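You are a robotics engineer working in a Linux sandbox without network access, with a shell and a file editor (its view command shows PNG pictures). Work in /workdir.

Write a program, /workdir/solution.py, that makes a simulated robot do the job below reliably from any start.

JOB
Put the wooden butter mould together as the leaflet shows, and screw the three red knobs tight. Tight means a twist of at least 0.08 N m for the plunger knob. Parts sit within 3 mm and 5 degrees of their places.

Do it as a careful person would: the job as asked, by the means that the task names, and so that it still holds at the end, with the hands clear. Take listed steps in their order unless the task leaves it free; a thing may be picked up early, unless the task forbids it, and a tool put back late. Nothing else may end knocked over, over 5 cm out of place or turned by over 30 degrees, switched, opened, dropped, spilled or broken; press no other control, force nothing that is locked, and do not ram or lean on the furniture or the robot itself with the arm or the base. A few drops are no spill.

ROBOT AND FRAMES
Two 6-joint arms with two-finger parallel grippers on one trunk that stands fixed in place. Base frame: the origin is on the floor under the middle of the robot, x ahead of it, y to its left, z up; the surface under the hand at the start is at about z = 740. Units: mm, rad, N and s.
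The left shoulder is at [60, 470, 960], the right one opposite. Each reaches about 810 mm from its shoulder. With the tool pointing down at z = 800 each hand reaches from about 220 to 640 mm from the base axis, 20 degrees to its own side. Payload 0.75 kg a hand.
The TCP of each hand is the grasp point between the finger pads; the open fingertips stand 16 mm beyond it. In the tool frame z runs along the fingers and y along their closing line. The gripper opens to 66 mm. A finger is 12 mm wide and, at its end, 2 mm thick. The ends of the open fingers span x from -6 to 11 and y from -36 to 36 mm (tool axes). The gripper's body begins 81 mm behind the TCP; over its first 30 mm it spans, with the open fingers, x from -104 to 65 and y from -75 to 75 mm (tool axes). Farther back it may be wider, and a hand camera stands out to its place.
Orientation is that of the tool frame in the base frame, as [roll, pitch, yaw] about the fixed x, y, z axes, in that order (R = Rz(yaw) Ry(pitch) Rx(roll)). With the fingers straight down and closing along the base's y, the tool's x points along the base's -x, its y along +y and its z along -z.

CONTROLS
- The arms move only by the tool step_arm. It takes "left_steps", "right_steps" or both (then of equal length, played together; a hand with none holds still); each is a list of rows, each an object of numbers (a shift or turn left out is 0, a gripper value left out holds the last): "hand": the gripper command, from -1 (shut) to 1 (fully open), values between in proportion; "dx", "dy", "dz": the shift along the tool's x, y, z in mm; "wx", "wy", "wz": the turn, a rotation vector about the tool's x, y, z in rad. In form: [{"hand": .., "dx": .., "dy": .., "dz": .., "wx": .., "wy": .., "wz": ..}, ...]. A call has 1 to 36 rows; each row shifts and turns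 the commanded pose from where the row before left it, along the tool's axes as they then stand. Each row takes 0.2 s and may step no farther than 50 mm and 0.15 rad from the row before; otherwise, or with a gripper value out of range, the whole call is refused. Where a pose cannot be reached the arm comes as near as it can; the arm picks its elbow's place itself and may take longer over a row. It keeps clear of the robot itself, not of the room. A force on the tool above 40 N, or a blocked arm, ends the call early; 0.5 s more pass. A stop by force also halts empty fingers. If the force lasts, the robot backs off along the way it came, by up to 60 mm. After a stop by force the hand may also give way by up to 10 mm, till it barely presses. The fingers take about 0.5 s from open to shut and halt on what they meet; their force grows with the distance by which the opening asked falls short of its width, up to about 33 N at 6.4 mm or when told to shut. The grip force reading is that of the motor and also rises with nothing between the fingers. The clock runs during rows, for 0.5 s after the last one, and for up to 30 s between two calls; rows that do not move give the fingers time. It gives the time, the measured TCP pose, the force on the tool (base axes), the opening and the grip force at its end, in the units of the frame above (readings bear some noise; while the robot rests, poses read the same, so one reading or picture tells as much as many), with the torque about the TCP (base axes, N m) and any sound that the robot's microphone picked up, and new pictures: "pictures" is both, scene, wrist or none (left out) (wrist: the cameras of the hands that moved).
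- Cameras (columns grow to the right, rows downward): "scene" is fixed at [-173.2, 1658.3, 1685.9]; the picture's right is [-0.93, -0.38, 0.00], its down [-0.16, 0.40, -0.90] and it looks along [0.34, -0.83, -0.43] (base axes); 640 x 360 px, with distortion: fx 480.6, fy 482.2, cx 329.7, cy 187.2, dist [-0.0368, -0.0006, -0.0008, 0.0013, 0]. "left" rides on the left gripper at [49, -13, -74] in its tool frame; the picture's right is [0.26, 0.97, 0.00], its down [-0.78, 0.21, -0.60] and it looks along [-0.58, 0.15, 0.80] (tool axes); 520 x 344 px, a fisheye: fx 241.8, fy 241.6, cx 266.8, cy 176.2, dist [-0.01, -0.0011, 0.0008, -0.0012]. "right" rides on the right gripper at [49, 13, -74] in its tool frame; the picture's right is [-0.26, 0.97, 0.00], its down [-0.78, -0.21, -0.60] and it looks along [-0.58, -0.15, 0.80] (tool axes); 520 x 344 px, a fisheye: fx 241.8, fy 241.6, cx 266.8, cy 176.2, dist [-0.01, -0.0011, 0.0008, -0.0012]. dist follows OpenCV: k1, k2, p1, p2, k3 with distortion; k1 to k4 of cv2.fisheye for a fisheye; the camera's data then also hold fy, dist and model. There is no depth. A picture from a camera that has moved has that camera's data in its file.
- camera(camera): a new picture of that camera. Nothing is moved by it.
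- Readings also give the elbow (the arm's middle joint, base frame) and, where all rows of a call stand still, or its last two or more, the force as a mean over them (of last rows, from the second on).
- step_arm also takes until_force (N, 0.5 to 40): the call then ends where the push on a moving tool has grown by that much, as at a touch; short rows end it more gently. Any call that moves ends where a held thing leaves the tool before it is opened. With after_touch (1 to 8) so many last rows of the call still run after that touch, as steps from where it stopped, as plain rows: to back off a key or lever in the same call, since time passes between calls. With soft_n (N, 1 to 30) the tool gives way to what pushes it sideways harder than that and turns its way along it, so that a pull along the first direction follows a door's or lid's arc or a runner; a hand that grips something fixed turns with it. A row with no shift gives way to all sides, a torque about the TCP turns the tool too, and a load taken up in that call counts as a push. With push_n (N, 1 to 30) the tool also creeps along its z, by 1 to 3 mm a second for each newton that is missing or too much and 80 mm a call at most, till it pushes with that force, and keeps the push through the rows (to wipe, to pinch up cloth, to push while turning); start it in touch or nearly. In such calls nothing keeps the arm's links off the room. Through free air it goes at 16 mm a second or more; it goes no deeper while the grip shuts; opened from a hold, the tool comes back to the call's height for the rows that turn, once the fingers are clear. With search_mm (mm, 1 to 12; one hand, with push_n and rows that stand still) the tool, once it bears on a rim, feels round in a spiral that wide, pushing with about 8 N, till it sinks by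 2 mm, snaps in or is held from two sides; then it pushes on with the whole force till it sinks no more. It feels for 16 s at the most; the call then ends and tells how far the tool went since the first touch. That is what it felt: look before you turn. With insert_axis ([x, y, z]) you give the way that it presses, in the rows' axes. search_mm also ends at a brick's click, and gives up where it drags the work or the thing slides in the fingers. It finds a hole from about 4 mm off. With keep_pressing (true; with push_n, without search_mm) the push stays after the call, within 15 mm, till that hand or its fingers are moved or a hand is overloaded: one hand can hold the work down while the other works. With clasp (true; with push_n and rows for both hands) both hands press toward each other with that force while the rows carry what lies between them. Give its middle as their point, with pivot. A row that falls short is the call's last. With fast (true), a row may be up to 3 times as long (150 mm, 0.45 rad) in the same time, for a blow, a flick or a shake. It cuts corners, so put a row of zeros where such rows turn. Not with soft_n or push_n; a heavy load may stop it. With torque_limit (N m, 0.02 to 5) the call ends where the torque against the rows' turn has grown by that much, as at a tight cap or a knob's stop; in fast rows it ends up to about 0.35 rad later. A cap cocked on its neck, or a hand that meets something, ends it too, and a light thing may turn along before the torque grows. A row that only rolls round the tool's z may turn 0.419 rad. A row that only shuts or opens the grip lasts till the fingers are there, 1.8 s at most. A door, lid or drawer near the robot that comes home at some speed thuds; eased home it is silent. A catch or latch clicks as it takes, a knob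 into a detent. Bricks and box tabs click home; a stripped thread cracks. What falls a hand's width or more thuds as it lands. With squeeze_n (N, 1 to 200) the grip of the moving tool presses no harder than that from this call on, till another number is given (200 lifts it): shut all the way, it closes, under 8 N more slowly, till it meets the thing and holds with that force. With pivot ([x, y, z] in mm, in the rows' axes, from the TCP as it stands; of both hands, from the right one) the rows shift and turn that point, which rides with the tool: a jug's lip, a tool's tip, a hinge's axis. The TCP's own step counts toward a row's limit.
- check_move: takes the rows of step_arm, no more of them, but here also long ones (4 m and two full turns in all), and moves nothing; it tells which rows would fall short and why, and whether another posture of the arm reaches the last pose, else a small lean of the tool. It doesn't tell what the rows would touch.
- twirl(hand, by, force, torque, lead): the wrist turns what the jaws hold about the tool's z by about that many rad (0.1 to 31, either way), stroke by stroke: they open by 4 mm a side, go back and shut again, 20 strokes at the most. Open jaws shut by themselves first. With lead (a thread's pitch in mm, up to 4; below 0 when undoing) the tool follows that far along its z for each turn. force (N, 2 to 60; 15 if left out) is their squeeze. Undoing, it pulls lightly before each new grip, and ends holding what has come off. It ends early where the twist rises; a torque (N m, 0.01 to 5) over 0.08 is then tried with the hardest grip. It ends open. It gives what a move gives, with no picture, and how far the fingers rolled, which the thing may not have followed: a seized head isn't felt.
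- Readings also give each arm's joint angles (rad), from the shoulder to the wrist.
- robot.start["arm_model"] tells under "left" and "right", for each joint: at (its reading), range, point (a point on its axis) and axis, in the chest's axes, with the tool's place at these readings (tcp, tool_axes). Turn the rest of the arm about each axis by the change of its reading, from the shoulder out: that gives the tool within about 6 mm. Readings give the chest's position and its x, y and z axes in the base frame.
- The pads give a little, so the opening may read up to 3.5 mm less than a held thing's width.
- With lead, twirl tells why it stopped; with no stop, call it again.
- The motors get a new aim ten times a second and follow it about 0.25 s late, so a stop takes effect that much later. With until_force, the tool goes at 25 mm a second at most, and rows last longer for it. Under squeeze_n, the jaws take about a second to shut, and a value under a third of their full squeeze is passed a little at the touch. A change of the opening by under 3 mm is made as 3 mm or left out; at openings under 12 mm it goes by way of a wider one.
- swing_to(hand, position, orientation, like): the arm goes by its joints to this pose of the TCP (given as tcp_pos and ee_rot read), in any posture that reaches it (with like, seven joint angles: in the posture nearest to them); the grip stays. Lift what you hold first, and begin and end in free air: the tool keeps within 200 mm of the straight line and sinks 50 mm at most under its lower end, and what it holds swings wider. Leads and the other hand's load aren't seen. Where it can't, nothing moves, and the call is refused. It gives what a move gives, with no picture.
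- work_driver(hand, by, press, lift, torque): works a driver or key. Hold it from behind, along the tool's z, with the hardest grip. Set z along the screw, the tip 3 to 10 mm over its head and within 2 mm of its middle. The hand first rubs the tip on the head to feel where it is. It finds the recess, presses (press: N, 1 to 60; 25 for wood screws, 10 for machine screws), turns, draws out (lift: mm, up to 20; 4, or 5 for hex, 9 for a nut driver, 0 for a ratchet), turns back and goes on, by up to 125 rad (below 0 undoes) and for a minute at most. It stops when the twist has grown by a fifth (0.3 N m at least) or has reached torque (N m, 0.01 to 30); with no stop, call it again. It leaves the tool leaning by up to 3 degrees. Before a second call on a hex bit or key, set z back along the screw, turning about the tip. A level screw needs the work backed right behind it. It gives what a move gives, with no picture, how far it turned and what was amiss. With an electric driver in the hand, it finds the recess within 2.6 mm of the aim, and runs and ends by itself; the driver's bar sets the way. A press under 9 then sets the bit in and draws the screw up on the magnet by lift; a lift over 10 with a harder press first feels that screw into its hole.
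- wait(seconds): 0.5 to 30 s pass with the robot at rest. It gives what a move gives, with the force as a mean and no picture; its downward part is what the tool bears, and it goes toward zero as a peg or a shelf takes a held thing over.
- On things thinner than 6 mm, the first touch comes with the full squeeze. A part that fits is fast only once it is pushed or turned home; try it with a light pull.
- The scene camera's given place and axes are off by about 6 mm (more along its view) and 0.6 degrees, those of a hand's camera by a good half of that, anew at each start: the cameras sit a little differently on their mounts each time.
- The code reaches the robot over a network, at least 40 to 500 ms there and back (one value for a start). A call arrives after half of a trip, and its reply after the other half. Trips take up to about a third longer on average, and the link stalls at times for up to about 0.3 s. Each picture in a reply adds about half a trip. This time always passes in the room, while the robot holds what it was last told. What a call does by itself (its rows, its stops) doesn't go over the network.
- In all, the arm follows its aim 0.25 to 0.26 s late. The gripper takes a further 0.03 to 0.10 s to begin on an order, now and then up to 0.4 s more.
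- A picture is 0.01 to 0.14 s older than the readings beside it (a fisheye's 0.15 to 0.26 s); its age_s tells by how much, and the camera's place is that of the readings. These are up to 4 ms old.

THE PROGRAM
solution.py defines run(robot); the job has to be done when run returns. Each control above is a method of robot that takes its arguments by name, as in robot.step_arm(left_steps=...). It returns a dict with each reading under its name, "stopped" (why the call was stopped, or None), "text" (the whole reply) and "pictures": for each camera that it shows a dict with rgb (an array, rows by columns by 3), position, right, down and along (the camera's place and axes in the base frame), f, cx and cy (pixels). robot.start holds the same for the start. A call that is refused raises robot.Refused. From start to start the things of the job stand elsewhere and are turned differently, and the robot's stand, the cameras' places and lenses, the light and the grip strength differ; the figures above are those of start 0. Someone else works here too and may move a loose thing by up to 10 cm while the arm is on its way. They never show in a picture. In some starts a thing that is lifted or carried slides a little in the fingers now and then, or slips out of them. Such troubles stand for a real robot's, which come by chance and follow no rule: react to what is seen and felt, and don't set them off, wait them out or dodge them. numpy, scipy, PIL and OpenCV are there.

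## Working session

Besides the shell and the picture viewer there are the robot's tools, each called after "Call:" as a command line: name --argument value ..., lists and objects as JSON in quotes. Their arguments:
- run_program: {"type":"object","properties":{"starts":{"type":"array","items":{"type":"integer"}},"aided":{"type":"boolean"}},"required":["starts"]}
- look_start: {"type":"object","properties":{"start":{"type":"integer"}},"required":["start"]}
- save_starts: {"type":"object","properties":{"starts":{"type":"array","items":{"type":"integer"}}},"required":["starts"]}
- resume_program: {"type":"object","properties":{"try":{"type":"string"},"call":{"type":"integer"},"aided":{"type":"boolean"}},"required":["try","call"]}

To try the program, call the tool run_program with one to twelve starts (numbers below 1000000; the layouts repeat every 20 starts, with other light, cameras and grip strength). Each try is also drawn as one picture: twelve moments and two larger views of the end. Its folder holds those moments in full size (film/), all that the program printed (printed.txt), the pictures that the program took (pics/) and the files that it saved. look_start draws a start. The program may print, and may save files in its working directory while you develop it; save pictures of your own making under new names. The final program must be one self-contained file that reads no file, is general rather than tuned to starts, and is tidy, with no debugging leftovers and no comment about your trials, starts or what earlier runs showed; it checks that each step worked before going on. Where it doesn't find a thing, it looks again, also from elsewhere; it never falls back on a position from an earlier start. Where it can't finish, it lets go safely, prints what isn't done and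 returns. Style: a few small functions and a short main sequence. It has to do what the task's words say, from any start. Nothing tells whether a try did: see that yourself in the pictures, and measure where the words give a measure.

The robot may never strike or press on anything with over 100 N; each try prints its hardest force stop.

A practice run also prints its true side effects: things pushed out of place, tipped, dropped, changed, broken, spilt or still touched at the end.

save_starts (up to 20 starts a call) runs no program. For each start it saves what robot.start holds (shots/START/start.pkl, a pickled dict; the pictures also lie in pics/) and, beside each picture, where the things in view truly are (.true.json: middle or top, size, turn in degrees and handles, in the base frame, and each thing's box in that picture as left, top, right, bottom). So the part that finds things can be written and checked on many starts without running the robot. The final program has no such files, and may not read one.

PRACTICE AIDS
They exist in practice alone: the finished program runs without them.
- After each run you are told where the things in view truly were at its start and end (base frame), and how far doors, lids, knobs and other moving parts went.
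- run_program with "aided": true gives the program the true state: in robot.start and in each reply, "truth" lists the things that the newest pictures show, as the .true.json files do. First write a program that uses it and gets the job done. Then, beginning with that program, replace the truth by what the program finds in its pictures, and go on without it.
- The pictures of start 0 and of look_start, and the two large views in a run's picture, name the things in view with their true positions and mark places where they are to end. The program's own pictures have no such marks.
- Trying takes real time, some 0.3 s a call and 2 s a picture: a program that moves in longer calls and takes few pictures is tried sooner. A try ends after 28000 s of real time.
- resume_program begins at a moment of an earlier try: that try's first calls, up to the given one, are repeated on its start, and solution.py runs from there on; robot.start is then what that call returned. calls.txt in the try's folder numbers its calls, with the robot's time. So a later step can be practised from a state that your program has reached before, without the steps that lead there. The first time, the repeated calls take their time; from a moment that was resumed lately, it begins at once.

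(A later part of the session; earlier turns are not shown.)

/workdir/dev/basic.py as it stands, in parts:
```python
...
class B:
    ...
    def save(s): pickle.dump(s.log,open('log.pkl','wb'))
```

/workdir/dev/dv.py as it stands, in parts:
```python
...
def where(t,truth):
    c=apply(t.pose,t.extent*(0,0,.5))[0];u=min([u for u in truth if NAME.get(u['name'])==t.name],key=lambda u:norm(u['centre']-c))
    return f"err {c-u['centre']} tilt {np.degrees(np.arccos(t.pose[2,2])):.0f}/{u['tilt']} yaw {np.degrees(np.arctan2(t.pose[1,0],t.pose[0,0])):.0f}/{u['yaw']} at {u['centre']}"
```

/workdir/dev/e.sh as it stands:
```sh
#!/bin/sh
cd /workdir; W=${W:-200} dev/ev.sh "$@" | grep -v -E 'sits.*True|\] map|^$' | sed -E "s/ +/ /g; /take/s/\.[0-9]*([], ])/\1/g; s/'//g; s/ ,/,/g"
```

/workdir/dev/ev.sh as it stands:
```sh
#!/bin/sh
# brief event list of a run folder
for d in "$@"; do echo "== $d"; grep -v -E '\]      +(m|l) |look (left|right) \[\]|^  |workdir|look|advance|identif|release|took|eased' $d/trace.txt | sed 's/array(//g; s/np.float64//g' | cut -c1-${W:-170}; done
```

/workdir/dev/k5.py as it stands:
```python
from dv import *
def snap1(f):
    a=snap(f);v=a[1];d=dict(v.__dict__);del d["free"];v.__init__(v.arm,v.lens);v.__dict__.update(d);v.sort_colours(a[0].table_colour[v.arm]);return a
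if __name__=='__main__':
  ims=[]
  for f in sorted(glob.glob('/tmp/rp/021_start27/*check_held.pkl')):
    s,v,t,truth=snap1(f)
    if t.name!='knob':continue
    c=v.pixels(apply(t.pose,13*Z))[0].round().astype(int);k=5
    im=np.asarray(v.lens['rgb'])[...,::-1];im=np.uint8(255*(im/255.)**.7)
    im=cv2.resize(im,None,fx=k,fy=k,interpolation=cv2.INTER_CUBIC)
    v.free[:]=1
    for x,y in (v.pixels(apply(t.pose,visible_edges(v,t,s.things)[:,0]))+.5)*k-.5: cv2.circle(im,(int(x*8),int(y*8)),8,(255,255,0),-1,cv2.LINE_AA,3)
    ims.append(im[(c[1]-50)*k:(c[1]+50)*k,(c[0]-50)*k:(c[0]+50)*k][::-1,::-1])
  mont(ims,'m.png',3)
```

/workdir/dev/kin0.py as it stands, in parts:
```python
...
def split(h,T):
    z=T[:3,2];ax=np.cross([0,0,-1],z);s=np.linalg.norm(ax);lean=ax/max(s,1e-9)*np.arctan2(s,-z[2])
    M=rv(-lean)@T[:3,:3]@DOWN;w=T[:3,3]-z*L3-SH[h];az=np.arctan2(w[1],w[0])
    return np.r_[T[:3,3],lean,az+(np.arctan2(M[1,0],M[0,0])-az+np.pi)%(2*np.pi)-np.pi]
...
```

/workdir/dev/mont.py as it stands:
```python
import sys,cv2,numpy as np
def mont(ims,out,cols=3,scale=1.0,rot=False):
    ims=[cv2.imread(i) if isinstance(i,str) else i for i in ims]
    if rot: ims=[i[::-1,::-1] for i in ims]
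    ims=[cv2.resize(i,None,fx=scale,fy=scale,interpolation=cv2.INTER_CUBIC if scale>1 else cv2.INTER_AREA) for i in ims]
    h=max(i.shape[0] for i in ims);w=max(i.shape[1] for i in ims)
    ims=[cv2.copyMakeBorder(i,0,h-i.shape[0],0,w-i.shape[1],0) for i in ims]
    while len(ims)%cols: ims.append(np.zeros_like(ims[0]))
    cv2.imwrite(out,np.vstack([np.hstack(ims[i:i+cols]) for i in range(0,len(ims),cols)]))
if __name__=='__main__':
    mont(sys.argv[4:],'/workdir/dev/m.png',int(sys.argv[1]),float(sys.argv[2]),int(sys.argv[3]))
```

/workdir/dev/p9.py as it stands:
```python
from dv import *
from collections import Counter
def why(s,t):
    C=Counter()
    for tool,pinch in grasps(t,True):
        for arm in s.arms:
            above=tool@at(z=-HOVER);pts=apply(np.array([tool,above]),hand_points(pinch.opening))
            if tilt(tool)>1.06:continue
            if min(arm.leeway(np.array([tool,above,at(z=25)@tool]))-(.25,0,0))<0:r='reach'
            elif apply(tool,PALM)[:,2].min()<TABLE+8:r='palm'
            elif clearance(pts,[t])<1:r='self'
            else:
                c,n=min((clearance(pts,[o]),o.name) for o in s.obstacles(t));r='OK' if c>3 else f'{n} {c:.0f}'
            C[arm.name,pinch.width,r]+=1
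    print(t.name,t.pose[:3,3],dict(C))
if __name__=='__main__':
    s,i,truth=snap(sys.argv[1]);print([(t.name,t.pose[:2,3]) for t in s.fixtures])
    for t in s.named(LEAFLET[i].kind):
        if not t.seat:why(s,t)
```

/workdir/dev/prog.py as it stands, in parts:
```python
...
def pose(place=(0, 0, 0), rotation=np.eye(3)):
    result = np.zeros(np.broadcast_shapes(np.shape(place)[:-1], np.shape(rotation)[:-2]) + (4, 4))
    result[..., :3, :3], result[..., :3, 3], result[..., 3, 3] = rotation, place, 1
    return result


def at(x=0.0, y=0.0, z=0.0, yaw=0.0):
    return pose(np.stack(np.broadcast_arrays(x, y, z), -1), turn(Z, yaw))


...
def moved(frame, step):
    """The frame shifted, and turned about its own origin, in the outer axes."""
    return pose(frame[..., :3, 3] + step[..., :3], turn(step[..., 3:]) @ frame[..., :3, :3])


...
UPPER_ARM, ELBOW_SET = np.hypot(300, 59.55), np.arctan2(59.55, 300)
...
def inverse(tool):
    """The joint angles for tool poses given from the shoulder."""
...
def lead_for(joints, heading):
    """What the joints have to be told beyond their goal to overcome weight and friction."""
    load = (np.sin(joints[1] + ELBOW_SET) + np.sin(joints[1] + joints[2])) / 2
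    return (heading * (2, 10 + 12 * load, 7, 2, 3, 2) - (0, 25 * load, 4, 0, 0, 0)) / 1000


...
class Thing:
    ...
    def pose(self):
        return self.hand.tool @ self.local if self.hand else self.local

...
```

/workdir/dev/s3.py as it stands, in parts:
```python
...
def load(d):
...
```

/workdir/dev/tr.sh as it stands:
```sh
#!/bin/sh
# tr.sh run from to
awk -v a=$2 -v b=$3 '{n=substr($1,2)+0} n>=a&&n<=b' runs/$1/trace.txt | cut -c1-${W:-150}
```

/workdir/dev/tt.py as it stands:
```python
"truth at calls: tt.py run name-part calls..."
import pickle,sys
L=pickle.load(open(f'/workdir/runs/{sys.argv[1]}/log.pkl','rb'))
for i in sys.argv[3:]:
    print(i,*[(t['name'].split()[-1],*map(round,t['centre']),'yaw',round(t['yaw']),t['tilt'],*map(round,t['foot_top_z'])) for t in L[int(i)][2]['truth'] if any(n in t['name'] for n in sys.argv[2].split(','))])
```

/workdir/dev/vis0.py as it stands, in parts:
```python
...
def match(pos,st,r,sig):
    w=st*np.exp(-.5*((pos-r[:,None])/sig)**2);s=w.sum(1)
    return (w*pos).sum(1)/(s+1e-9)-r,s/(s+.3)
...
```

```bash
cd /workdir; dev/tr.sh 026_start23 724 815 | grep -v -E ' m (side|divider|end|plunger|base)' | cut -c1-150
```

```text
[727 t1065]   look right []
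[727 t1065]      m knob True [0.67 0.98 1.77] [ 1.26 -0.15 -0.    0.    0.    1.51]
[728 t1066]        l [-2.24 -0.59 35.74  0.18 -0.34 -0.04] Fz 3.0 lead [  1.  -3. -10.   2.   5.   1.]
[729 t1067]        l [-0.01  0.52 28.48  0.44 -0.85 -0.04] Fz 2.7 lead [  0.  -3. -10.   2.   8.   0.]
[730 t1068]        l [-0.07  0.48 22.3   0.62 -1.21 -0.04] Fz 2.8 lead [ -1.   1. -16.   2.  16.  -1.]
[731 t1069]        l [-0.85  0.06 14.1   0.51 -1.01  0.13] Fz 3.0 lead [ -2.  -2. -15.   2.  14.   1.]
[732 t1070]        l [-0.61  0.18 11.37  0.48 -0.96  0.24] Fz 2.7 lead [ -3.  -2. -13.   2.   8.   2.]
[733 t1070]        l [ 0.2  -0.45  9.11  0.59 -1.16  0.13] Fz 2.9 lead [ -1.  -1. -15.   2.  11.   2.]
[734 t1071]        l [ 1.3   0.1   7.78  0.74 -1.47  0.01] Fz 3.0 lead [ -0.  -0. -15.   2.  16.   1.]
[735 t1072]        l [ 0.95 -0.08  6.86  0.69 -1.36 -0.1 ] Fz 2.6 lead [  1.  -2. -13.   2.  17.  -0.]
[736 t1073]        l [-0.16  0.39  5.02  0.59 -1.16  0.01] Fz 3.2 lead [ 0. -4. -9.  2. 10.  1.]
[737 t1074]        l [-0.15  0.39  3.44  0.61 -1.21  0.01] Fz 2.4 lead [-1. -3. -9.  2. 11.  0.]
[738 t1075]        l [-0.15  0.39  1.17  0.61 -1.21  0.01] Fz 3.1 lead [-2. -3. -8.  2. 10. -1.]
[739 t1076]        l [-1.4  -0.26 -2.04  0.43 -0.85  0.01] Fz 3.3 lead [ -2.  -8. -11.   2.   8.  -1.]
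[739 t1076]   eased -2.0 in 12 Fz 3.3 [-1.4  -0.26 -2.04  0.43 -0.85  0.01]
[740 t1077]   took 29.3 [-1.42  0.   -2.02 -0.    0.95 -0.  ]
[743 t1084]   look right []
[743 t1084]      m knob True [0.64 0.97 1.5 ] [ 0.63 -0.19  0.03  0.04  1.53  0.03]
[743 t1084]      m yoke True [0.68 0.98 0.38] [ 0.05 -0.05  0.    0.   -0.    0.21]
[744 t1086]        l [-5.39 -7.77  9.04 -2.6   1.3  -0.36] Fz 5.1 lead [ -5.  -2. -17.   9.  12.  -8.]
[745 t1087]        l [-3.26 -1.48  8.21 -0.61  1.21 -0.19] Fz 9.2 lead [-11.   1. -20.  15.   1. -13.]
[745 t1087]   BLOCKED 8.2 in 2 Fz 9.2 [-3.26 -1.48  8.21 -0.61  1.21 -0.19]
[751 t1096]   look right []
[751 t1096]      m knob False [0.33 0.97 1.78] [ 0.  0. -0.  0.  0.  0.]
[751 t1096]      m knob True [0.68 0.97 5.51] [ -3.3   -0.33  -3.06   1.15 -22.95   0.43]
[751 t1096]      m yoke True [0.68 0.98 0.6 ] [-0.21 -0.24  0.   -0.   -0.    0.36]
[752 t1098]        l [-4.15 -3.8  10.72 17.51 -9.93 -0.49] Fz 0.3 lead [-10.  -3. -21.  17.  19.  -8.]
[753 t1099]        l [-4.09 -3.56  7.53 17.4  -9.73 -1.72] Fz 7.9 lead [-10.   8. -21.   8.  16.  -2.]
[753 t1099]   BLOCKED 7.5 in 2 Fz 7.9 [-4.09 -3.56  7.53 17.4  -9.73 -1.72]
[758 t1107]   look right []
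[758 t1107]      m knob True [ 0.6   0.96 12.65] [ -0.93   0.18  -2.52  -0.32 -15.14   0.25]
[758 t1107]      m yoke True [0.67 0.98 2.86] [-0.96  1.2   0.    0.    0.   -0.04]
[759 t1110]        l [ -8.91 -13.52   4.05  17.55 -10.87  -2.89] Fz 1.6 lead [-10.  -2. -36.  15.  19.  -5.]
[760 t1110]        l [ -6.23  -7.69   1.76  19.46 -11.08  -2.4 ] Fz 7.2 lead [-12.   7. -34.  11.  -1.  -6.]
[760 t1110]   eased 1.8 in 2 Fz 7.2 [ -6.23  -7.69   1.76  19.46 -11.08  -2.4 ]
[762 t1113] PRINT Trying again: the right hand has no free way.
[766 t1126]   look right []
[766 t1126]      m knob True [0.7  0.92 2.95] [-0.9   0.2  -1.32 -0.2  -4.58 -0.97]
[767 t1127]        l [ 3.1   0.61 11.58 -0.06 -1.07 -0.28] Fz 3.1 lead [ -9.  -4. -19. -10.  19.  19.]
[768 t1128]        l [ 1.54  0.2   6.09  0.08 -0.51 -0.31] Fz 2.8 lead [ -6.  -5. -17. -16.  17.  20.]
[769 t1129]        l [ 2.07  0.17  5.61 -0.01 -0.49 -0.29] Fz 7.8 lead [ -6.   1. -14. -11.  17.  10.]
[769 t1129]   BLOCKED 5.6 in 3 Fz 7.8 [ 2.07  0.17  5.61 -0.01 -0.49 -0.29]
[769 t1129] release knob
[772 t1134] advance knob
[772 t1134] take ('knob', 'right', array([ 382.07, -209.83,  740.  ]), 'tilt', 0, 'goal', array([330.71,  16.74, 842.  ]))
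[776 t1142]   look right []
[776 t1142]      m knob True [0.61 0.98 1.66] [-0.67 -0.46  0.    0.   -0.    0.13]
[777 t1143]        l [-1.23 -0.45 30.23 -0.24  0.16  0.1 ] Fz 2.6 lead [-5. -7. -6.  5.  7. -3.]
[778 t1144]        l [ 0.77  0.79 24.02  0.12 -0.43 -0.22] Fz 3.6 lead [ -6.  -4.  -8.   6.  14. -11.]
[779 t1145]        l [ 0.42  0.53 18.02  0.2  -0.51 -0.21] Fz 3.4 lead [ -6.  -2.  -7.   6.  13. -11.]
[780 t1146]        l [-0.3  -0.03 12.66  0.16 -0.47 -0.1 ] Fz 2.5 lead [-7. -3. -7.  6. 13. -9.]
[781 t1147]        l [-0.88 -0.49  9.78  0.02 -0.29 -0.09] Fz 3.7 lead [ -7.  -4.  -7.   6.  10. -10.]
[782 t1148]        l [-1.   -0.59  6.9  -0.01 -0.24 -0.09] Fz 2.7 lead [ -8.  -6.  -7.   6.   6. -10.]
[783 t1148]        l [ 0.73  0.47  5.68  0.29 -0.74  0.11] Fz 2.1 lead [-8. -4. -7.  8.  9. -8.]
[784 t1149]        l [ 0.84  0.56  4.26  0.43 -0.91  0.11] Fz 2.6 lead [-8. -3. -6.  8. 11. -8.]
[785 t1150]        l [ 0.33  0.17  2.22  0.4  -0.87  0.11] Fz 3.1 lead [-8. -5. -3.  8.  9. -8.]
[786 t1151]        l [-0.14 -0.21 -0.66  0.29 -0.73  0.11] Fz 1.7 lead [ -7.  -6. -11.   8.   9.  -7.]
[786 t1151]   eased -0.7 in 10 Fz 1.7 [-0.14 -0.21 -0.66  0.29 -0.73  0.11]
[787 t1152]   took 29.0 [-0.03  0.   -0.66  0.    0.49  0.  ]
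[790 t1160]   look right []
[790 t1160]      m knob True [0.59 0.96 6.85] [ 1.62 -0.31 -0.51  0.12  2.96 -0.01]
[790 t1160]      m yoke True [0.7  0.97 2.32] [-0.91  0.83  0.   -0.    0.    0.2 ]
[791 t1162]        l [-1.59 -0.93 13.07 -2.59  1.96  0.22] Fz 2.5 lead [-10. -16.  -6.  13.   8. -13.]
[792 t1163]        l [-0.23  0.14 10.99 -2.22  1.55  0.23] Fz 2.5 lead [ -9. -16.  -9.   8.   9. -11.]
[793 t1164]        l [ 0.24  1.36  9.58 -1.48  2.01  0.44] Fz 5.5 lead [-12. -16.  -6.  14.   8. -12.]
[794 t1165]        l [ 0.66  1.21  8.86 -1.98  0.82  0.48] Fz 9.9 lead [ -9. -14.  -3.   6.   9.  -7.]
[794 t1165]   BLOCKED 8.9 in 4 Fz 9.9 [ 0.66  1.21  8.86 -1.98  0.82  0.48]
[800 t1173]   look right []
[800 t1173]      m knob True [0.63 0.97 1.38] [ 0.87  0.05 -0.77  0.12  2.03 -0.03]
[800 t1173]      m yoke True [0.7  0.97 1.39] [-0.89  0.67  0.    0.   -0.    0.13]
[801 t1175]        l [-0.61  0.2  19.02 -1.12  0.98  0.44] Fz 3.1 lead [-10.  -7. -11.   8.  12.  -5.]
[802 t1176]        l [ 0.34 -0.41 15.36 -1.17  1.    0.43] Fz 2.3 lead [ -9.  -7. -14.   8.  15.  -4.]
[803 t1176]        l [ 0.34 -0.41 15.36 -1.17  1.    0.43] Fz 2.3 lead [ -8.  -7. -14.   8.  14.  -3.]
[804 t1177]        l [ 0.44 -0.23 14.24 -1.12  0.96  0.54] Fz 3.5 lead [ -7.  -5. -14.   8.  13.   0.]
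[805 t1178]        l [ 0.49 -0.15 11.47 -1.17  0.99  0.53] Fz 2.4 lead [ -6.  -7. -13.   8.  13.   1.]
[806 t1179]        l [ 0.68  0.17 10.1  -1.13  0.96  0.53] Fz 3.1 lead [-5. -8. -8.  8. 11.  2.]
[807 t1180]        l [ 0.31 -0.46  7.78 -1.23  1.02  0.52] Fz 3.7 lead [-4. -9. -8.  8.  9.  2.]
[808 t1181]        l [-0.05  0.65  7.52 -1.12  0.76  0.11] Fz 7.1 lead [-6. -5. -7. 12.  7. -8.]
[808 t1181]   BLOCKED 7.5 in 8 Fz 7.1 [-0.05  0.65  7.52 -1.12  0.76  0.11]
[810 t1183]    TEXT step_arm stopped in row 3 (right hand): the torque grew by the amount asked; the commanded pose is now the measured one ['stops so
[811 t1186] release knob
[815 t1191]   look right ['knob']
[815 t1191]      m yoke True [0.69 0.98 2.58] [ 0.22  0.94  0.   -0.    0.   -0.02]
[815 t1191]      m knob True [0.51 0.98 7.07] [-1.25 -1.69  0.39 -0.87 -0.61 -0.14]
[815 t1191] advance knob
[815 t1191]   sits knob False [ -2.76  -0.88   6.73  -6.44   7.48 -79.46] [ 0.13  2.1   6.73  8.01 -4.32 10.35]
[815 t1191] take ('knob', 'right', array([332.  ,  19.64, 848.73]), 'tilt', 10, 'goal', array([331.87,  17.54, 842.  ]))
```

```bash
cd /workdir; cat > dev/q2.py <<'E'
import pickle,sys,numpy as np
np.set_printoptions(precision=3,suppress=True,linewidth=220)
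L=pickle.load(open(f'/workdir/runs/{sys.argv[1]}/log.pkl','rb'));h=sys.argv[2]
for i in range(int(sys.argv[3]),int(sys.argv[4])+1):
    n,k,r=L[i];rows=k.get(h+'_steps',[])
    print(i,len(rows),np.array([sum(w.get(a,0) for w in rows) for a in('dx','dy','dz','wx','wy','wz')]),r[h+'_tcp_pos'],r[h+'_joint angles'],r[h+'_ft_force'],r[h+'_ft_torque'][2],r[h+'_opening'],'STOP' if r['stopped'] else '')
E
python3 dev/q2.py 026_start23 right 740 746; python3 dev/q2.py 026_start23 right 787 792; python3 dev/q2.py 026_start23 right 806 812;  python3 dev/tt.py 026_start23 knob 743 751 790 800 815 832 847 865; ls runs/026_start23/ov_0[789]* runs/026_start23/ov_1*
```

```text
740 2 [0. 0. 0. 0. 0. 0.] [466.2, -266.0, 757.7] [0.445, 0.663, 0.0, 1.649, 0.061, 0.82, 0.051] [-2.7, -1.2, 1.1] -0.01 29.3 
741 9 [  -8.399    9.894 -113.765   -0.012   -0.04    -0.019] [463.1, -264.8, 852.3] [0.45, 0.475, 0.0, 1.613, 0.054, 1.049, 0.059] [-0.1, 0.2, -5.5] -0.05 29.3 
742 11 [-32.275 297.692   4.316  -0.      0.075  -0.499] [329.5, 3.0, 877.4] [1.035, 0.763, 0.0, 1.005, 0.047, 1.375, 0.161] [-6.8, -11.7, -0.9] 0.03 29.2 
743 1 [0. 0. 0. 0. 0. 0.] [329.5, 3.7, 877.2] [1.037, 0.766, 0.0, 0.998, 0.047, 1.379, 0.161] [-5.7, -10.8, -1.5] 0.02 29.2 
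744 1 [ 7.212 -3.318 13.74   0.005  0.026  0.002] [327.3, -0.1, 868.4] [1.037, 0.771, 0.0, 1.018, 0.045, 1.374, 0.162] [1.8, 3.3, 5.1] 0.05 29.2 
745 1 [-9.068 -0.154  1.382 -0.028 -0.039  0.   ] [329.7, 5.5, 867.6] [1.033, 0.771, 0.0, 1.021, 0.061, 1.34, 0.152] [-3.0, -4.1, 9.2] 0.02 28.8 
746 1 [ 2.498  3.448 -7.82   0.013 -0.01  -0.002] [329.0, 4.4, 865.6] [1.035, 0.771, 0.0, 1.031, 0.056, 1.333, 0.154] [4.1, 6.8, 7.4] -0.03 28.8 
787 2 [0. 0. 0. 0. 0. 0.] [382.8, -217.8, 758.8] [0.648, 0.559, 0.0, 1.857, 0.051, 0.723, 1.185] [-4.7, -3.4, 3.0] -0.03 29.0 
788 9 [   5.356    9.917 -112.024   -0.035   -0.01    -0.021] [378.3, -216.7, 852.9] [0.656, 0.349, 0.0, 1.822, 0.044, 0.969, 1.194] [0.6, 1.0, -4.3] -0.02 29.0 
789 17 [ -1.703 200.98   -5.413   0.035   0.041  -1.702] [330.9, 10.9, 879.1] [1.042, 0.803, 0.0, 0.925, 0.047, 1.422, -0.098] [-7.4, -11.2, -1.1] -0.04 29.0 
790 1 [0. 0. 0. 0. 0. 0.] [330.7, 11.2, 879.5] [1.042, 0.808, 0.0, 0.913, 0.047, 1.435, -0.103] [-7.3, -12.8, -1.9] -0.02 29.0 
791 1 [ 1.158 -3.508  6.114 -0.029 -0.004  0.002] [332.4, 10.3, 874.1] [1.028, 0.81, 0.0, 0.93, 0.075, 1.412, -0.122] [-0.2, 1.3, 2.5] 0.0 29.0 
792 1 [-1.982 -1.156  0.985  0.009 -0.01  -0.   ] [334.0, 11.5, 872.3] [1.028, 0.81, 0.0, 0.937, 0.072, 1.396, -0.122] [2.2, 2.9, 2.5] -0.03 29.0 
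806 1 [0.315 0.265 2.017 0.    0.    0.   ] [335.5, 10.8, 870.0] [1.023, 0.763, 0.0, 1.031, 0.079, 1.293, -0.133] [0.9, 1.9, 3.1] 0.01 29.0 
807 1 [0.399 0.431 2.024 0.    0.    0.   ] [335.2, 10.4, 867.9] [1.023, 0.764, 0.0, 1.037, 0.079, 1.288, -0.133] [1.2, 0.5, 3.7] 0.0 29.0 
808 1 [-0.103  0.189  3.152  0.     0.     0.   ] [335.0, 11.2, 867.6] [1.026, 0.764, 0.0, 1.038, 0.075, 1.283, -0.122] [0.9, 0.9, 7.1] 0.05 29.0 
809 1 [-2.876  1.632 -8.721  0.013 -0.021 -0.003] [335.0, 12.0, 867.5] [1.028, 0.764, 0.0, 1.038, 0.068, 1.279, -0.115] [5.0, 6.9, 7.5] 0.04 29.0 
810 4 [ 0.   0.   0.   0.   0.  -0.9] [335.6, 11.9, 866.7] [1.03, 0.761, 0.0, 1.045, 0.065, 1.269, -0.204] [4.2, 6.0, 0.5] 0.05 29.0 STOP
811 11 [0.    0.    0.    0.    0.    3.054] [336.1, 9.9, 865.8] [1.028, 0.761, 0.0, 1.049, 0.063, 1.272, 2.845] [-3.9, -5.5, -1.5] 0.01 29.0 
812 2 [0. 0. 0. 0. 0. 0.] [335.2, 10.5, 866.0] [1.03, 0.761, 0.0, 1.049, 0.063, 1.272, 2.85] [-3.4, -7.0, -1.6] -0.03 43.0 
743 ('knob', 328, 11, 873, 'yaw', -101, 0, 860, 886) ('knob', 621, -265, 753, 'yaw', -59, 0, 740, 766) ('knob', 698, 120, 753, 'yaw', 101, 0, 740, 766)
751 ('knob', 329, 10, 878, 'yaw', -105, 22, 858, 898) ('knob', 621, -265, 753, 'yaw', -59, 0, 740, 766) ('knob', 698, 120, 753, 'yaw', 101, 0, 740, 766)
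790 ('knob', 328, 16, 875, 'yaw', -137, 2, 861, 889) ('knob', 621, -265, 753, 'yaw', -59, 0, 740, 766) ('knob', 698, 120, 753, 'yaw', 101, 0, 740, 766)
800 ('knob', 328, 17, 879, 'yaw', -137, 1, 865, 892) ('knob', 621, -265, 753, 'yaw', -59, 0, 740, 766) ('knob', 698, 120, 753, 'yaw', 101, 0, 740, 766)
815 ('knob', 332, 15, 862, 'yaw', 53, 0, 849, 875) ('knob', 621, -265, 753, 'yaw', -59, 0, 740, 766) ('knob', 698, 120, 753, 'yaw', 101, 0, 740, 766)
832 ('knob', 329, 14, 879, 'yaw', 40, 2, 865, 893) ('knob', 621, -265, 753, 'yaw', -59, 0, 740, 766) ('knob', 698, 120, 753, 'yaw', 101, 0, 740, 766)
847 ('knob', 333, 13, 881, 'yaw', 29, 2, 867, 894) ('knob', 621, -265, 753, 'yaw', -59, 0, 740, 766) ('knob', 698, 120, 753, 'yaw', 101, 0, 740, 766)
865 ('knob', 332, 13, 883, 'yaw', 29, 2, 870, 897) ('knob', 621, -265, 753, 'yaw', -59, 0, 740, 766) ('knob', 698, 120, 753, 'yaw', 101, 0, 740, 766)
runs/026_start23/ov_0702.jpg
runs/026_start23/ov_0706.jpg
runs/026_start23/ov_0722.jpg
runs/026_start23/ov_0727.jpg
runs/026_start23/ov_0743.jpg
runs/026_start23/ov_0751.jpg
runs/026_start23/ov_0758.jpg
runs/026_start23/ov_0766.jpg
runs/026_start23/ov_0776.jpg
runs/026_start23/ov_0790.jpg
runs/026_start23/ov_0800.jpg
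runs/026_start23/ov_0815.jpg
runs/026_start23/ov_0819.jpg
runs/026_start23/ov_0833.jpg
runs/026_start23/ov_0847.jpg
runs/026_start23/ov_0865.jpg
runs/026_start23/ov_0884.jpg
runs/026_start23/ov_0898.jpg
runs/026_start23/ov_0912.jpg
runs/026_start23/ov_0932.jpg
runs/026_start23/ov_0955.jpg
runs/026_start23/ov_0975.jpg
runs/026_start23/ov_0993.jpg
runs/026_start23/ov_1013.jpg
runs/026_start23/ov_1018.jpg
runs/026_start23/ov_1021.jpg
runs/026_start23/ov_1024.jpg
```

```bash
cd /workdir; cat > dev/d1.py <<'E'
import pickle,sys,re,numpy as np
np.set_printoptions(precision=0,suppress=True,linewidth=220)
for run in sys.argv[1:]:
    L=pickle.load(open(f'/workdir/runs/{run}/log.pkl','rb'));ev=[];cur=[]
    for l in open(f'/workdir/runs/{run}/trace.txt'):
        m=re.match(r'\[(\d+) .*\]        l .* lead \[(.*)\]',l)
        if m:cur.append((int(m[1]),np.array(m[2].split(),float)))
        elif cur:
            if len(cur)>6 and ('eased' in l or 'BLOCKED' in l):i=cur[0][0];h='left' if 'left_steps' in L[i][1] else 'right';ev.append((h,i,np.median([c[1] for c in cur[:6]],0),L[i][2][h+'_joint angles'][1]))
            cur=[]
    ev+=[(k['hand'],i,'SWING','') for i,(n,k,r) in enumerate(L) if n=='swing_to']
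    print(run)
    for h in('left','right'):print(h,*[f'{i}:{str(v).replace(".","")}' for a,i,v,q in sorted(ev,key=lambda e:e[1]) if a==h])
E
python3 dev/d1.py 026_start23 026_start22 | sed -E 's/ +/ /g'
```

```text
026_start23
left 3:SWING 66:[-4 4 -4 -4 -2 -3] 92:SWING 105:[-4 -8 5 1 -8 -6] 177:[-4 -3 1 3 -5 -2] 195:[ -2 -14 0 -5 -6 4] 219:[-2 -6 4 2 -8 -4] 237:[ -0 -19 -2 -5 -4 0] 454:[-0 4 -0 2 -4 -6] 471:[ 5 -8 4 -8 -8 4] 499:[ 3 -7 -11 6 -9 -4] 529:[ -5 -4 -10 -0 -6 -6] 545:[ 0 -5 -24 -3 0 0] 576:[-1 -8 -6 -6 -1 4] 607:[ 2 -7 -4 -2 -4 -2] 623:[ 3 0 -18 -3 6 2] 650:[ -4 -14 -1 -1 -10 -4] 687:[-1 -5 -8 -2 -5 -2] 707:[ 2 -2 -20 -2 8 -2]
right 1:SWING 147:[ -5 -6 -10 8 8 -7] 256:[ -6 4 -29 6 24 -4] 271:[-10 -6 -14 8 12 -12] 298:[ -2 5 -28 11 18 -1] 313:[-12 -10 -10 10 14 -14] 342:[ -7 8 -48 8 21 -11] 357:[ -8 -3 -23 14 20 -10] 380:[ -8 6 -46 20 21 -22] 407:[ -9 -2 -10 11 11 -12] 423:[-6 -6 -8 7 12 -9] 728:[ -1 -2 -14 2 10 1] 777:[ -6 -4 -7 6 12 -10] 801:[ -8 -7 -14 8 13 -2] 817:SWING 820:[-1 -6 -5 4 -2 -2] 834:[-6 -8 -1 -3 -7 1] 848:[ 4 -7 2 5 -10 2] 866:[ 6 -2 -4 1 -6 4] 885:[ 3 -6 2 -6 -11 6] 899:[ 0 -7 -1 3 -10 -1] 913:[ 5 -2 -6 6 -8 5] 933:[ 13 -2 -12 8 -9 8] 956:[ 6 -9 6 0 -8 9] 976:[ -1 -7 -9 1 -10 -1] 994:[ 6 -5 -2 1 -14 7] 1015:SWING
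026_start22
left 3:SWING 51:[ 2 -3 -18 2 5 -4] 96:[ 4 -2 -2 -2 -6 1] 111:[ 5 -8 -6 -2 -4 1] 138:[ 4 -9 1 -4 -6 2] 159:[ 2 -10 -5 -4 -6 -2] 340:[ 0 2 3 -10 -10 6] 356:[ 4 -10 0 -2 -8 -2] 431:[ 3 -10 -2 -4 -6 1] 450:[ 1 -7 6 -4 -10 -2]
right 1:SWING 177:[ 8 -4 -3 -6 1 12] 193:[ 0 -6 -1 2 -0 2] 216:[ 2 -4 0 4 -0 -2] 232:[ 2 -6 0 -3 -2 2] 260:[-4 -0 -8 1 1 -4] 277:[ 1 -15 3 3 -8 -2] 296:[-1 -6 -4 3 -2 -2] 312:[ -4 -10 4 0 -2 -2] 383:[ -5 -10 3 4 -6 -6] 399:[ -2 -8 -12 3 0 -4] 483:[ 3 3 -23 3 7 -2] 521:[-2 -8 -9 3 -4 -1] 538:[ -4 -14 0 -4 -4 -6] 560:[-7 0 -1 -2 -4 -2] 575:[ 0 -10 -5 2 -4 -4] 588:[ -1 -16 5 0 -2 -2] 605:SWING 608:[ 2 -5 -6 3 -4 4] 707:SWING 711:[ 4 -8 -2 1 -4 6] 726:[-4 -7 2 2 -7 -6] 749:SWING 752:[ -2 -8 4 2 -10 -2] 787:[ -2 -4 7 1 -11 2] 876:SWING 899:SWING 903:[ 1 -4 -28 1 6 1] 922:[ 2 -8 -11 -8 0 8] 940:[ 4 -10 -1 0 -7 2] 971:SWING 974:[-0 -5 2 0 -6 4] 1014:[-0 -4 -1 5 -6 8] 1148:SWING 1151:[ -1 -12 4 4 -8 -2] 1243:SWING
```

```bash
cd /workdir/dev; cat > d2.py <<'E'
from dv import *
S=[]
for f in sorted(glob.glob('../runs/026_*/log.pkl')+glob.glob('../runs/021_*/log.pkl')):
    L=pickle.load(open(f,'rb'))
    for h,sd in(('left',1),('right',-1)):
        aim=None;sh=at(60,470*sd,960);q0=None
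        for n,k,r in L:
            q=np.delete(r[h+'_joint angles'],2)*(-sd,1,1,-sd,1,-sd)
            if n=='swing_to' and k['hand']==h:aim=pose(k['position'],Rotation.from_euler('xyz',k['orientation']).as_matrix());rot=0
            rows=k.get(h+'_steps',[])
            if aim is not None and rows:
                A=[aim]
                for w in rows:
                    v=np.array([w.get(a,0) for a in('dx','dy','dz','wx','wy','wz')],float);aim=aim@moved(pose(),v);A.append(aim);rot+=norm(v[3:])>0
                if r['stopped'] or 'out of reach' in r['text']:aim=None
                else:
                    Q=inverse(inv(sh)@np.array(A[-4:]));d=Q[-1]-Q[0]
                    hd=np.where((abs(d)>.02)&(np.sign(d)==np.sign(q-q0))&(abs(q-q0)>.015)&(np.sign(Q[-1]-Q[-2])==np.sign(d)),np.sign(d),0)
                    S.append(np.r_[q,hd,1e3*(Q[-1]-q),rot,hash(f+h)%997])
            q0=q
S=np.array(S);np.save('/tmp/S.npy',S);q=S[:,:6]
up=np.sin(q[:,1]+ELBOW_SET);fo=np.sin(q[:,1]+q[:,2]);ha=np.sin(q[:,1]+q[:,2]+q[:,4])
for j in range(6):
    for sg in(1,-1):
        m=(S[:,6+j]==sg)&(S[:,18]<400)&(abs(S[:,12+j])<70);A=np.c_[np.ones(len(S)),up,fo,ha][m];y=S[m,12+j]
        c=np.linalg.lstsq(A,y,rcond=None)[0];old=np.array([1e3*lead_for(a,np.full(6,sg))[j] for a in q[m]])
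        print(j,sg,m.sum(),'mean',y.mean().round(1),'sd',y.std().round(1),c,'res',(y-A@c).std().round(1),'old',(y-old).mean().round(1),(y-old).std().round(1))
E
python3 d2.py
```

```text
0 1 184 mean 3.3 sd 3.3 [ 1.75 -3.55  3.31  1.95] res 3.1 old 1.3 3.3
0 -1 283 mean -9.0 sd 11.3 [-50.71 -15.1   53.18  21.28] res 9.5 old -7.0 11.3
1 1 390 mean -3.2 sd 5.8 [ 8.19 -8.19 -5.54 -4.02] res 5.4 old -2.4 5.5
1 -1 288 mean -44.6 sd 8.2 [ -4.2  -22.27 -28.58 -10.31] res 4.3 old -6.4 4.8
2 1 299 mean 1.9 sd 6.9 [ 0.77 -3.54  3.58  0.21] res 6.8 old -1.1 6.9
2 -1 497 mean -17.4 sd 9.6 [-13.98  -0.59  -3.48   3.44] res 9.6 old -6.4 9.6
3 1 82 mean 3.7 sd 4.8 [ 24.52   2.53 -23.16  -1.11] res 4.6 old 1.7 4.8
3 -1 103 mean -3.9 sd 4.3 [-31.47  -1.55  29.86   2.21] res 4.1 old -1.9 4.3
4 1 408 mean 4.6 sd 6.7 [-5.09 -1.71 11.66 -8.4 ] res 6.6 old 1.6 6.7
4 -1 396 mean -5.1 sd 5.6 [-0.38  3.12 -7.03 -5.34] res 5.6 old -2.1 5.6
5 1 324 mean 6.8 sd 6.1 [ 37.11   5.19 -34.87  -7.79] res 5.7 old 4.8 6.1
5 -1 427 mean -7.5 sd 7.8 [-26.02  -8.9   25.3    9.64] res 7.3 old -5.5 7.8
```

```bash
cd /workdir; dev/tr.sh 026_start47 378 470 | grep -v -E ' m (side|divider|end)' | awk '!/\]        l/ || NR%2' | cut -c1-150; python3 dev/tt.py 026_start47 plunger 399 426 451; cat dev/h1.py
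```

```text
[380 t516]   look left ['plunger']
[380 t516]      m base True [0.66 0.91 1.16] [0.26 0.   0.   0.   0.   0.25]
[380 t516]      m plunger True [0.62 0.48 2.56] [-0.63 -0.41 -0.35  0.05  1.44  0.02]
[380 t516] advance plunger
[380 t516]   sits plunger True [-1.56  1.28 -0.03  0.91  0.24 90.04] [-0.93 -1.45 -0.03 -0.7   0.47  0.03]
[380 t516] advance plunger
[380 t516] take ('plunger', 'left', array([606.13, 425.62, 740.  ]), 'tilt', 0, 'goal', array([273.99,  55.86, 763.  ]))
[384 t527]   look left []
[384 t527]      m plunger True [0.6  0.73 0.95] [-0.11 -0.43  0.   -0.    0.    0.2 ]
[386 t529]        l [-1.09  0.66 31.55 -0.05  0.5  -0.01] Fz 3.4 lead [-5. -4. -6. -3. -4. -2.]
[388 t530]        l [-0.71 -0.54 18.1  -0.06  0.38 -0.13] Fz 2.9 lead [ -3.  -0. -12.  -3.  -1.  -2.]
[390 t532]        l [ 0.25 -0.66 10.88 -0.07  0.27 -0.13] Fz 2.9 lead [-0. -1. -9. -3. -1.  1.]
[392 t534]        l [-0.66 -0.6   6.38 -0.06  0.38 -0.13] Fz 4.1 lead [  2.  -1. -10.  -3.  -1.   3.]
[394 t535]        l [-1.17  0.51 -0.25 -0.03  0.73 -0.02] Fz 1.5 lead [  2.  -5. -10.  -3.  -8.   5.]
[394 t535]   eased -0.3 in 10 Fz 1.5 [-1.17  0.51 -0.25 -0.03  0.73 -0.02]
[395 t536]   took 14.8 [-1.25  0.   -0.27 -0.   -0.7   0.  ]
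[399 t545]   look left []
[399 t545]      m plunger True [ 0.53  0.72 11.79] [ 0.91  0.31  2.57 -0.1  -0.78  0.22]
[399 t545]      m base True [0.63 0.92 2.82] [-0.95  0.11  0.    0.   -0.    0.12]
[400 t546]        l [-0.83 -2.12 62.13 -0.    0.04 -0.61] Fz 2.2 lead [ 2. -3. -2.  1.  2.  2.]
[402 t548]        l [-0.75  0.75 54.64  0.35  0.23 -0.61] Fz 2.7 lead [ 4. -2. -2.  1. -3.  3.]
[404 t550]        l [ 0.47  0.4  51.29  0.35  0.23 -0.5 ] Fz 2.5 lead [ 1. -3. -2.  1. -4.  3.]
[406 t551]        l [ 0.37  0.59 50.73  0.35  0.23 -0.5 ] Fz 2.4 lead [-1. -2. -4.  1. -4.  0.]
[408 t553]        l [-0.73  0.68 48.87  0.55  0.34 -0.61] Fz 1.4 lead [-2. -5. -4.  1. -8. -2.]
[410 t554]        l [ 0.29 -1.31 47.65  0.05  0.07 -0.5 ] Fz 2.2 lead [-1. -4. -2.  1. -4.  1.]
[412 t556]        l [ 0.04 -0.85 46.91  0.15  0.12 -0.5 ] Fz 0.9 lead [ 1. -5. -0.  1.  2.  2.]
[414 t558]        l [-0.71  0.6  44.06  0.35  0.23 -0.5 ] Fz 2.9 lead [ 2. -2. -1.  1. -7.  4.]
[416 t559]        l [-0.   -0.82 37.36  0.35  0.23 -0.5 ] Fz 2.3 lead [ 4. -4.  2.  1. -8.  5.]
[418 t561]        l [ 0.51 -0.83 24.44  0.4   0.14 -0.55] Fz 2.2 lead [ 6. -5.  4. -1. -9.  7.]
[420 t562]        l [ 0.75  0.61 10.18  0.4   0.14 -0.45] Fz 2.5 lead [ 2. -5.  3. -1. -8.  5.]
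[422 t564]        l [ 1.17  0.76  2.99  0.34 -0.   -0.22] Fz 15.1 lead [ -2.   2.   5.  -3. -15.   6.]
[422 t564]   BLOCKED 3.0 in 23 Fz 15.1 [ 1.17  0.76  2.99  0.34 -0.   -0.22]
[426 t569]   look left []
[426 t569]      m plunger True [0.58 0.73 4.72] [-1.47  0.01 -0.27  0.08 -1.88 -1.06]
[426 t569]      m base True [0.7  0.91 1.88] [ 0.69  0.14  0.   -0.   -0.   -0.14]
[428 t571]        l [ 0.23  1.84 62.08  0.18  0.51 -0.03] Fz 2.7 lead [ 1. -8.  1.  5. -5.  2.]
[430 t573]        l [ 0.92  0.5  55.5   0.02  0.43 -0.02] Fz 2.7 lead [-4. -3. -1.  4. -8. -2.]
[432 t574]        l [-0.72 -0.4  52.26  0.08  0.45 -0.02] Fz 1.6 lead [ -4.  -4.   1.   4. -10.  -2.]
[434 t576]        l [-0.48 -0.88 52.23 -0.02  0.39 -0.02] Fz 3.3 lead [-1. -4.  2.  4. -8.  1.]
[436 t578]        l [ 0.11  0.02 50.82 -0.02  0.39  0.09] Fz 2.4 lead [ 1. -4. -1.  5. -3.  4.]
[438 t579]        l [ 0.11 -0.01 46.82  0.03  0.42  0.09] Fz 2.5 lead [ 1. -5.  0.  4. -5.  4.]
[440 t581]        l [ 0.07  1.14 41.55  0.28  0.43  0.05] Fz 2.5 lead [-0. -5. -4.  2. -5.  3.]
[442 t582]        l [ 1.28 -1.21 34.13  0.03  0.3   0.05] Fz 3.1 lead [-3. -2. -1.  2. -6.  1.]
[444 t584]        l [ 0.12  0.93 20.2   0.09  0.31  0.23] Fz 3.1 lead [-5. -2. -1.  2. -7.  2.]
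[446 t586]        l [ 0.37 -0.06  6.24 -0.04  0.07  0.15] Fz 2.2 lead [-4.  1. -6. -1. -1.  3.]
[447 t586]   BLOCKED 3.1 in 21 Fz 9.6 [-0.2  -1.01  3.06 -0.1   0.05 -0.08]
[451 t591]   look left []
[451 t591]      m plunger True [0.63 0.73 0.42] [-0.57 -0.03 -0.06  0.08 -0.5  -0.25]
[451 t591]      m base True [0.67 0.87 0.68] [ 0.42 -0.    0.    0.    0.   -0.13]
[452 t593]        l [-1.78 -2.54 64.39  0.31  0.22  0.25] Fz 2.4 lead [ 5. -4. -1.  1.  2.  9.]
[454 t594]        l [-0.15  1.41 55.35  0.92  0.56  0.36] Fz 2.6 lead [ 3. -5. -2.  2. -6. 10.]
[456 t596]        l [ 0.47  0.16 50.92  0.87  0.53  0.36] Fz 2.0 lead [ 1. -4. -0.  2. -9.  7.]
[458 t598]        l [ 0.32  0.42 46.89  0.81  0.51  0.36] Fz 3.4 lead [-1. -4. -1.  1. -8.  6.]
[460 t599]        l [ 0.98  0.23 41.56  1.02  0.49  0.32] Fz 3.3 lead [ -2.  -6.   1.  -1. -10.   4.]
[462 t601]        l [ 0.51  0.04 32.42  0.91  0.43  0.31] Fz 2.6 lead [-5. -6. -0. -1. -8.  1.]
[464 t602]        l [-0.94 -0.26 18.65  0.96  0.34  0.02] Fz 2.4 lead [-2. -5. -0. -3. -8. -0.]
[466 t604]        l [-0.8  -0.12  4.56  0.98  0.3  -0.02] Fz 2.0 lead [ 1. -5. -1. -4. -8.  3.]
[467 t605]   BLOCKED 4.0 in 16 Fz 10.2 [-0.29 -1.14  3.98  0.78  0.2  -0.02]
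399 ('plunger', 733, 487, 785, 'yaw', 16, 0, 740, 829) ('plunger', 264, -69, 808, 'yaw', -4, 0, 763, 852) ('plunger', 271, 50, 870, 'yaw', -91, 0, 825, 914) ('knob', 663, -277, 753, 'yaw', -9, 0, 740, 766) ('knob', 532, -302, 753, 'yaw', -96, 0, 740, 766) ('knob', 367, -211, 753, 'yaw', 3, 0, 740, 766)
426 ('plunger', 733, 487, 785, 'yaw', 16, 0, 740, 829) ('plunger', 264, -69, 808, 'yaw', -3, 0, 763, 852) ('plunger', 270, 48, 872, 'yaw', -91, 1, 828, 917) ('knob', 663, -277, 753, 'yaw', -9, 0, 740, 766) ('knob', 532, -302, 753, 'yaw', -96, 0, 740, 766) ('knob', 367, -211, 753, 'yaw', 3, 0, 740, 766)
451 ('plunger', 733, 487, 785, 'yaw', 16, 0, 740, 829) ('plunger', 264, -69, 808, 'yaw', -3, 0, 763, 852) ('plunger', 271, 48, 872, 'yaw', -92, 0, 827, 917) ('knob', 663, -277, 753, 'yaw', -9, 0, 740, 766) ('knob', 532, -302, 753, 'yaw', -96, 0, 740, 766) ('knob', 367, -211, 753, 'yaw', 3, 0, 740, 766)
from k5 import *
def e(t,truth):
    c=apply(t.pose,t.extent*(0,0,.5))[0];u=min([u for u in truth if NAME.get(u['name'])==t.name],key=lambda u:norm(u['centre']-c))
    z=apply(t.pose,t.shape.edges[:,0])[:,2]
    return np.r_[c-u['centre'],np.ptp(z)-t.extent[2],np.ptp(u['foot_top_z'])-t.extent[2]].round(1)
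if __name__=='__main__':
  for f in sorted(glob.glob(f'/tmp/rp/{sys.argv[1]}/*check_*.pkl')):
    t=snap(f)[2]
    if t.name=='base':continue
    a=snap1(f);s,v,t,truth=*a[:3],a[-1];b=e(t,truth)
    r=(check_held if 'held' in f else check_standing)(*a[:-1])
    print(f.split('snap_')[1][:4],'H' if 'held' in f else 'S',t.name[:4],*b,'->',*e(t,truth)[:4])
```

```bash
cd /workdir/dev; for r in 47 17; do f=$(ls ../runs/026_start$r/snap_*adv.pkl | tail -1); echo $f; python3 p9.py $f; done; cd ..; dev/e.sh runs/026_start47 | tail -12 | cut -c1-160; dev/e.sh runs/026_start17 | tail -16 | cut -c1-160; python3 dev/mont.py 3 0.63 0 $(ls runs/026_start47/ov_* | tail -3) $(ls runs/026_start17/ov_* | tail -3)
```

```text
../runs/026_start47/snap_0623_adv.pkl
[('trunk', array([0., 0.])), ('leaflet', array([870.3, 106.3]))]
plunger [308.35 192.47 767.93] {('left', 16, 'reach'): 82, ('right', 16, 'reach'): 346, ('left', 16, 'OK'): 73, ('left', 16, 'trunk 1'): 1, ('left', 16, 'trunk -6'): 2, ('left', 16, 'trunk -9'): 2, ('left', 16, 'end -4'): 2, ('left', 16, 'self'): 12, ('left', 16, 'palm'): 118, ('left', 16, 'trunk 2'): 1, ('left', 16, 'trunk -2'): 1, ('left', 16, 'side 2'): 2, ('left', 16, 'side -0'): 1, ('left', 16, 'long rack -1'): 2, ('left', 16, 'trunk -44'): 1, ('right', 16, 'palm'): 8, ('left', 16, 'trunk -48'): 1, ('left', 16, 'trunk -50'): 3, ('left', 16, 'trunk -45'): 1, ('left', 16, 'trunk -47'): 1, ('left', 16, 'trunk -43'): 2, ('left', 16, 'trunk -39'): 2, ('left', 16, 'trunk -35'): 1, ('left', 16, 'trunk -30'): 1, ('left', 16, 'trunk -24'): 2, ('left', 16, 'trunk -18'): 1, ('left', 16, 'trunk -31'): 2, ('left', 16, 'trunk -36'): 1, ('left', 16, 'trunk -42'): 2, ('left', 16, 'trunk -49'): 2, ('left', 16, 'trunk -34'): 1, ('left', 16, 'trunk -19'): 2, ('left', 16, 'trunk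 -14'): 1, ('left', 16, 'end -6'): 2, ('left', 16, 'end -5'): 2, ('left', 16, 'base -5'): 1, ('left', 16, 'base -7'): 1, ('left', 16, 'trunk -8'): 2, ('left', 16, 'trunk -11'): 1, ('left', 16, 'trunk -15'): 2, ('left', 16, 'trunk -21'): 1, ('left', 16, 'trunk -26'): 1, ('left', 16, 'trunk -32'): 1, ('left', 16, 'trunk -38'): 3, ('left', 16, 'trunk -41'): 1, ('left', 16, 'trunk -5'): 1, ('left', 16, 'trunk -3'): 1, ('left', 16, 'trunk -0'): 1, ('left', 16, 'trunk 3'): 1, ('left', 16, 'end -1'): 1, ('left', 16, 'trunk -4'): 1, ('left', 16, 'trunk -10'): 1, ('left', 16, 'trunk -25'): 1, ('left', 16, 'trunk -27'): 2}
../runs/026_start17/snap_0351_adv.pkl
[('trunk', array([0., 0.])), ('leaflet', array([854.12,  17.29]))]
end [ 469.48 -130.71  818.09] {('left', 12, 'reach'): 46, ('right', 12, 'reach'): 8, ('right', 12, 'short rack 1'): 3, ('right', 12, 'short rack 2'): 23, ('right', 12, 'side -3'): 1, ('right', 12, 'side -6'): 1, ('right', 12, 'base -10'): 1, ('right', 12, 'palm'): 3, ('left', 12, 'palm'): 2, ('left', 12, 'base -7'): 1, ('right', 12, 'base -7'): 1, ('left', 12, 'side -5'): 1, ('right', 12, 'side -5'): 1, ('right', 12, 'side 1'): 1, ('right', 12, 'OK'): 2, ('right', 12, 'short rack 3'): 5, ('left', 48.4, 'reach'): 46, ('right', 48.4, 'reach'): 29, ('right', 48.4, 'OK'): 17, ('left', 21.6, 'reach'): 46, ('right', 21.6, 'reach'): 30, ('right', 21.6, 'self'): 16}
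[539 t687] located base [270.72 -6.25 740. 0. -0. 86.68]
[539 t687] locate plunger
[549 t716] located plunger [ 308.36 192.63 767.93 30.82 -127.91 -97.4 ]
[549 t716] take (plunger, left, [731, 490, 740 ]), tilt, 25, goal, [273, 56, 763 ]))
[567 t748] TEXT step_arm stopped in row 7 (left hand): the held thing left the tool; the commanded pose is now the measured one [stopped in row 7 (left hand): t
[567 t748] PRINT Trying again: the left arm stopped (stopped in row 7 (left hand): the held thing left the tool; the commanded pose is now the measured one).
[570 t752] locate plunger
[580 t771] located plunger [722.17 488.08 739.53 -0.08 0.3 100.3 ]
[580 t771] take (plunger, left, [722, 488, 739]), tilt, 25, goal, [273, 56, 763 ]))
[623 t828] PRINT Stopped, as no hand can take the plunger Not done: fit the next plunger, fit the next yoke, fit the next knob, tighten it, fit the next knob, t
[624 t836] END
[624 t836] cpu 88.486821321
[65 t130] locate base
[75 t154] located base [287.4 -17.86 740. 0. -0. -85.01]
[75 t154] take (side, left, [412, 404, 748 ]), tilt, 0, goal, [256, -20, 756 ]))
[113 t205] take (side, left, [450, 384, 748 ]), tilt, 0, goal, [318, -14, 756 ]))
[153 t256] take (divider, right, [ 412, -216, 748 ]), tilt, 0, goal, [285, 12, 763 ]))
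[197 t306] take (divider, right, [ 455, -223, 748 ]), tilt, 0, goal, [290, -49, 763 ]))
[242 t354] take (end, right, [ 498, -231, 748 ]), tilt, 5, goal, [279, 73, 763 ]))
[261 t378] TEXT step_arm stopped in row 14 (right hand): the held thing left the tool; the commanded pose is now the measured one [stopped in row 14 (right hand
[261 t378] PRINT Trying again: the right arm stopped (stopped in row 14 (right hand): the held thing left the tool; the commanded pose is now the measured one).
[264 t382] locate end
[277 t417] located end [ 469.56 -130.44 818.2 159.04 -58.95 30.59]
[277 t417] take (end, right, [ 541, -240, 748 ]), tilt, 5, goal, [279, 73, 763 ]))
[317 t470] take (knob, right, [ 644, -346, 740 ]), tilt, 5, goal, [ 590, -420, 740]))
[351 t517] PRINT Stopped, as no hand can take the end Not done: fit the next end, fit the next plunger, fit the next plunger, fit the next plunger, fit the next
[352 t525] END
[352 t525] cpu 56.935820527000004
```

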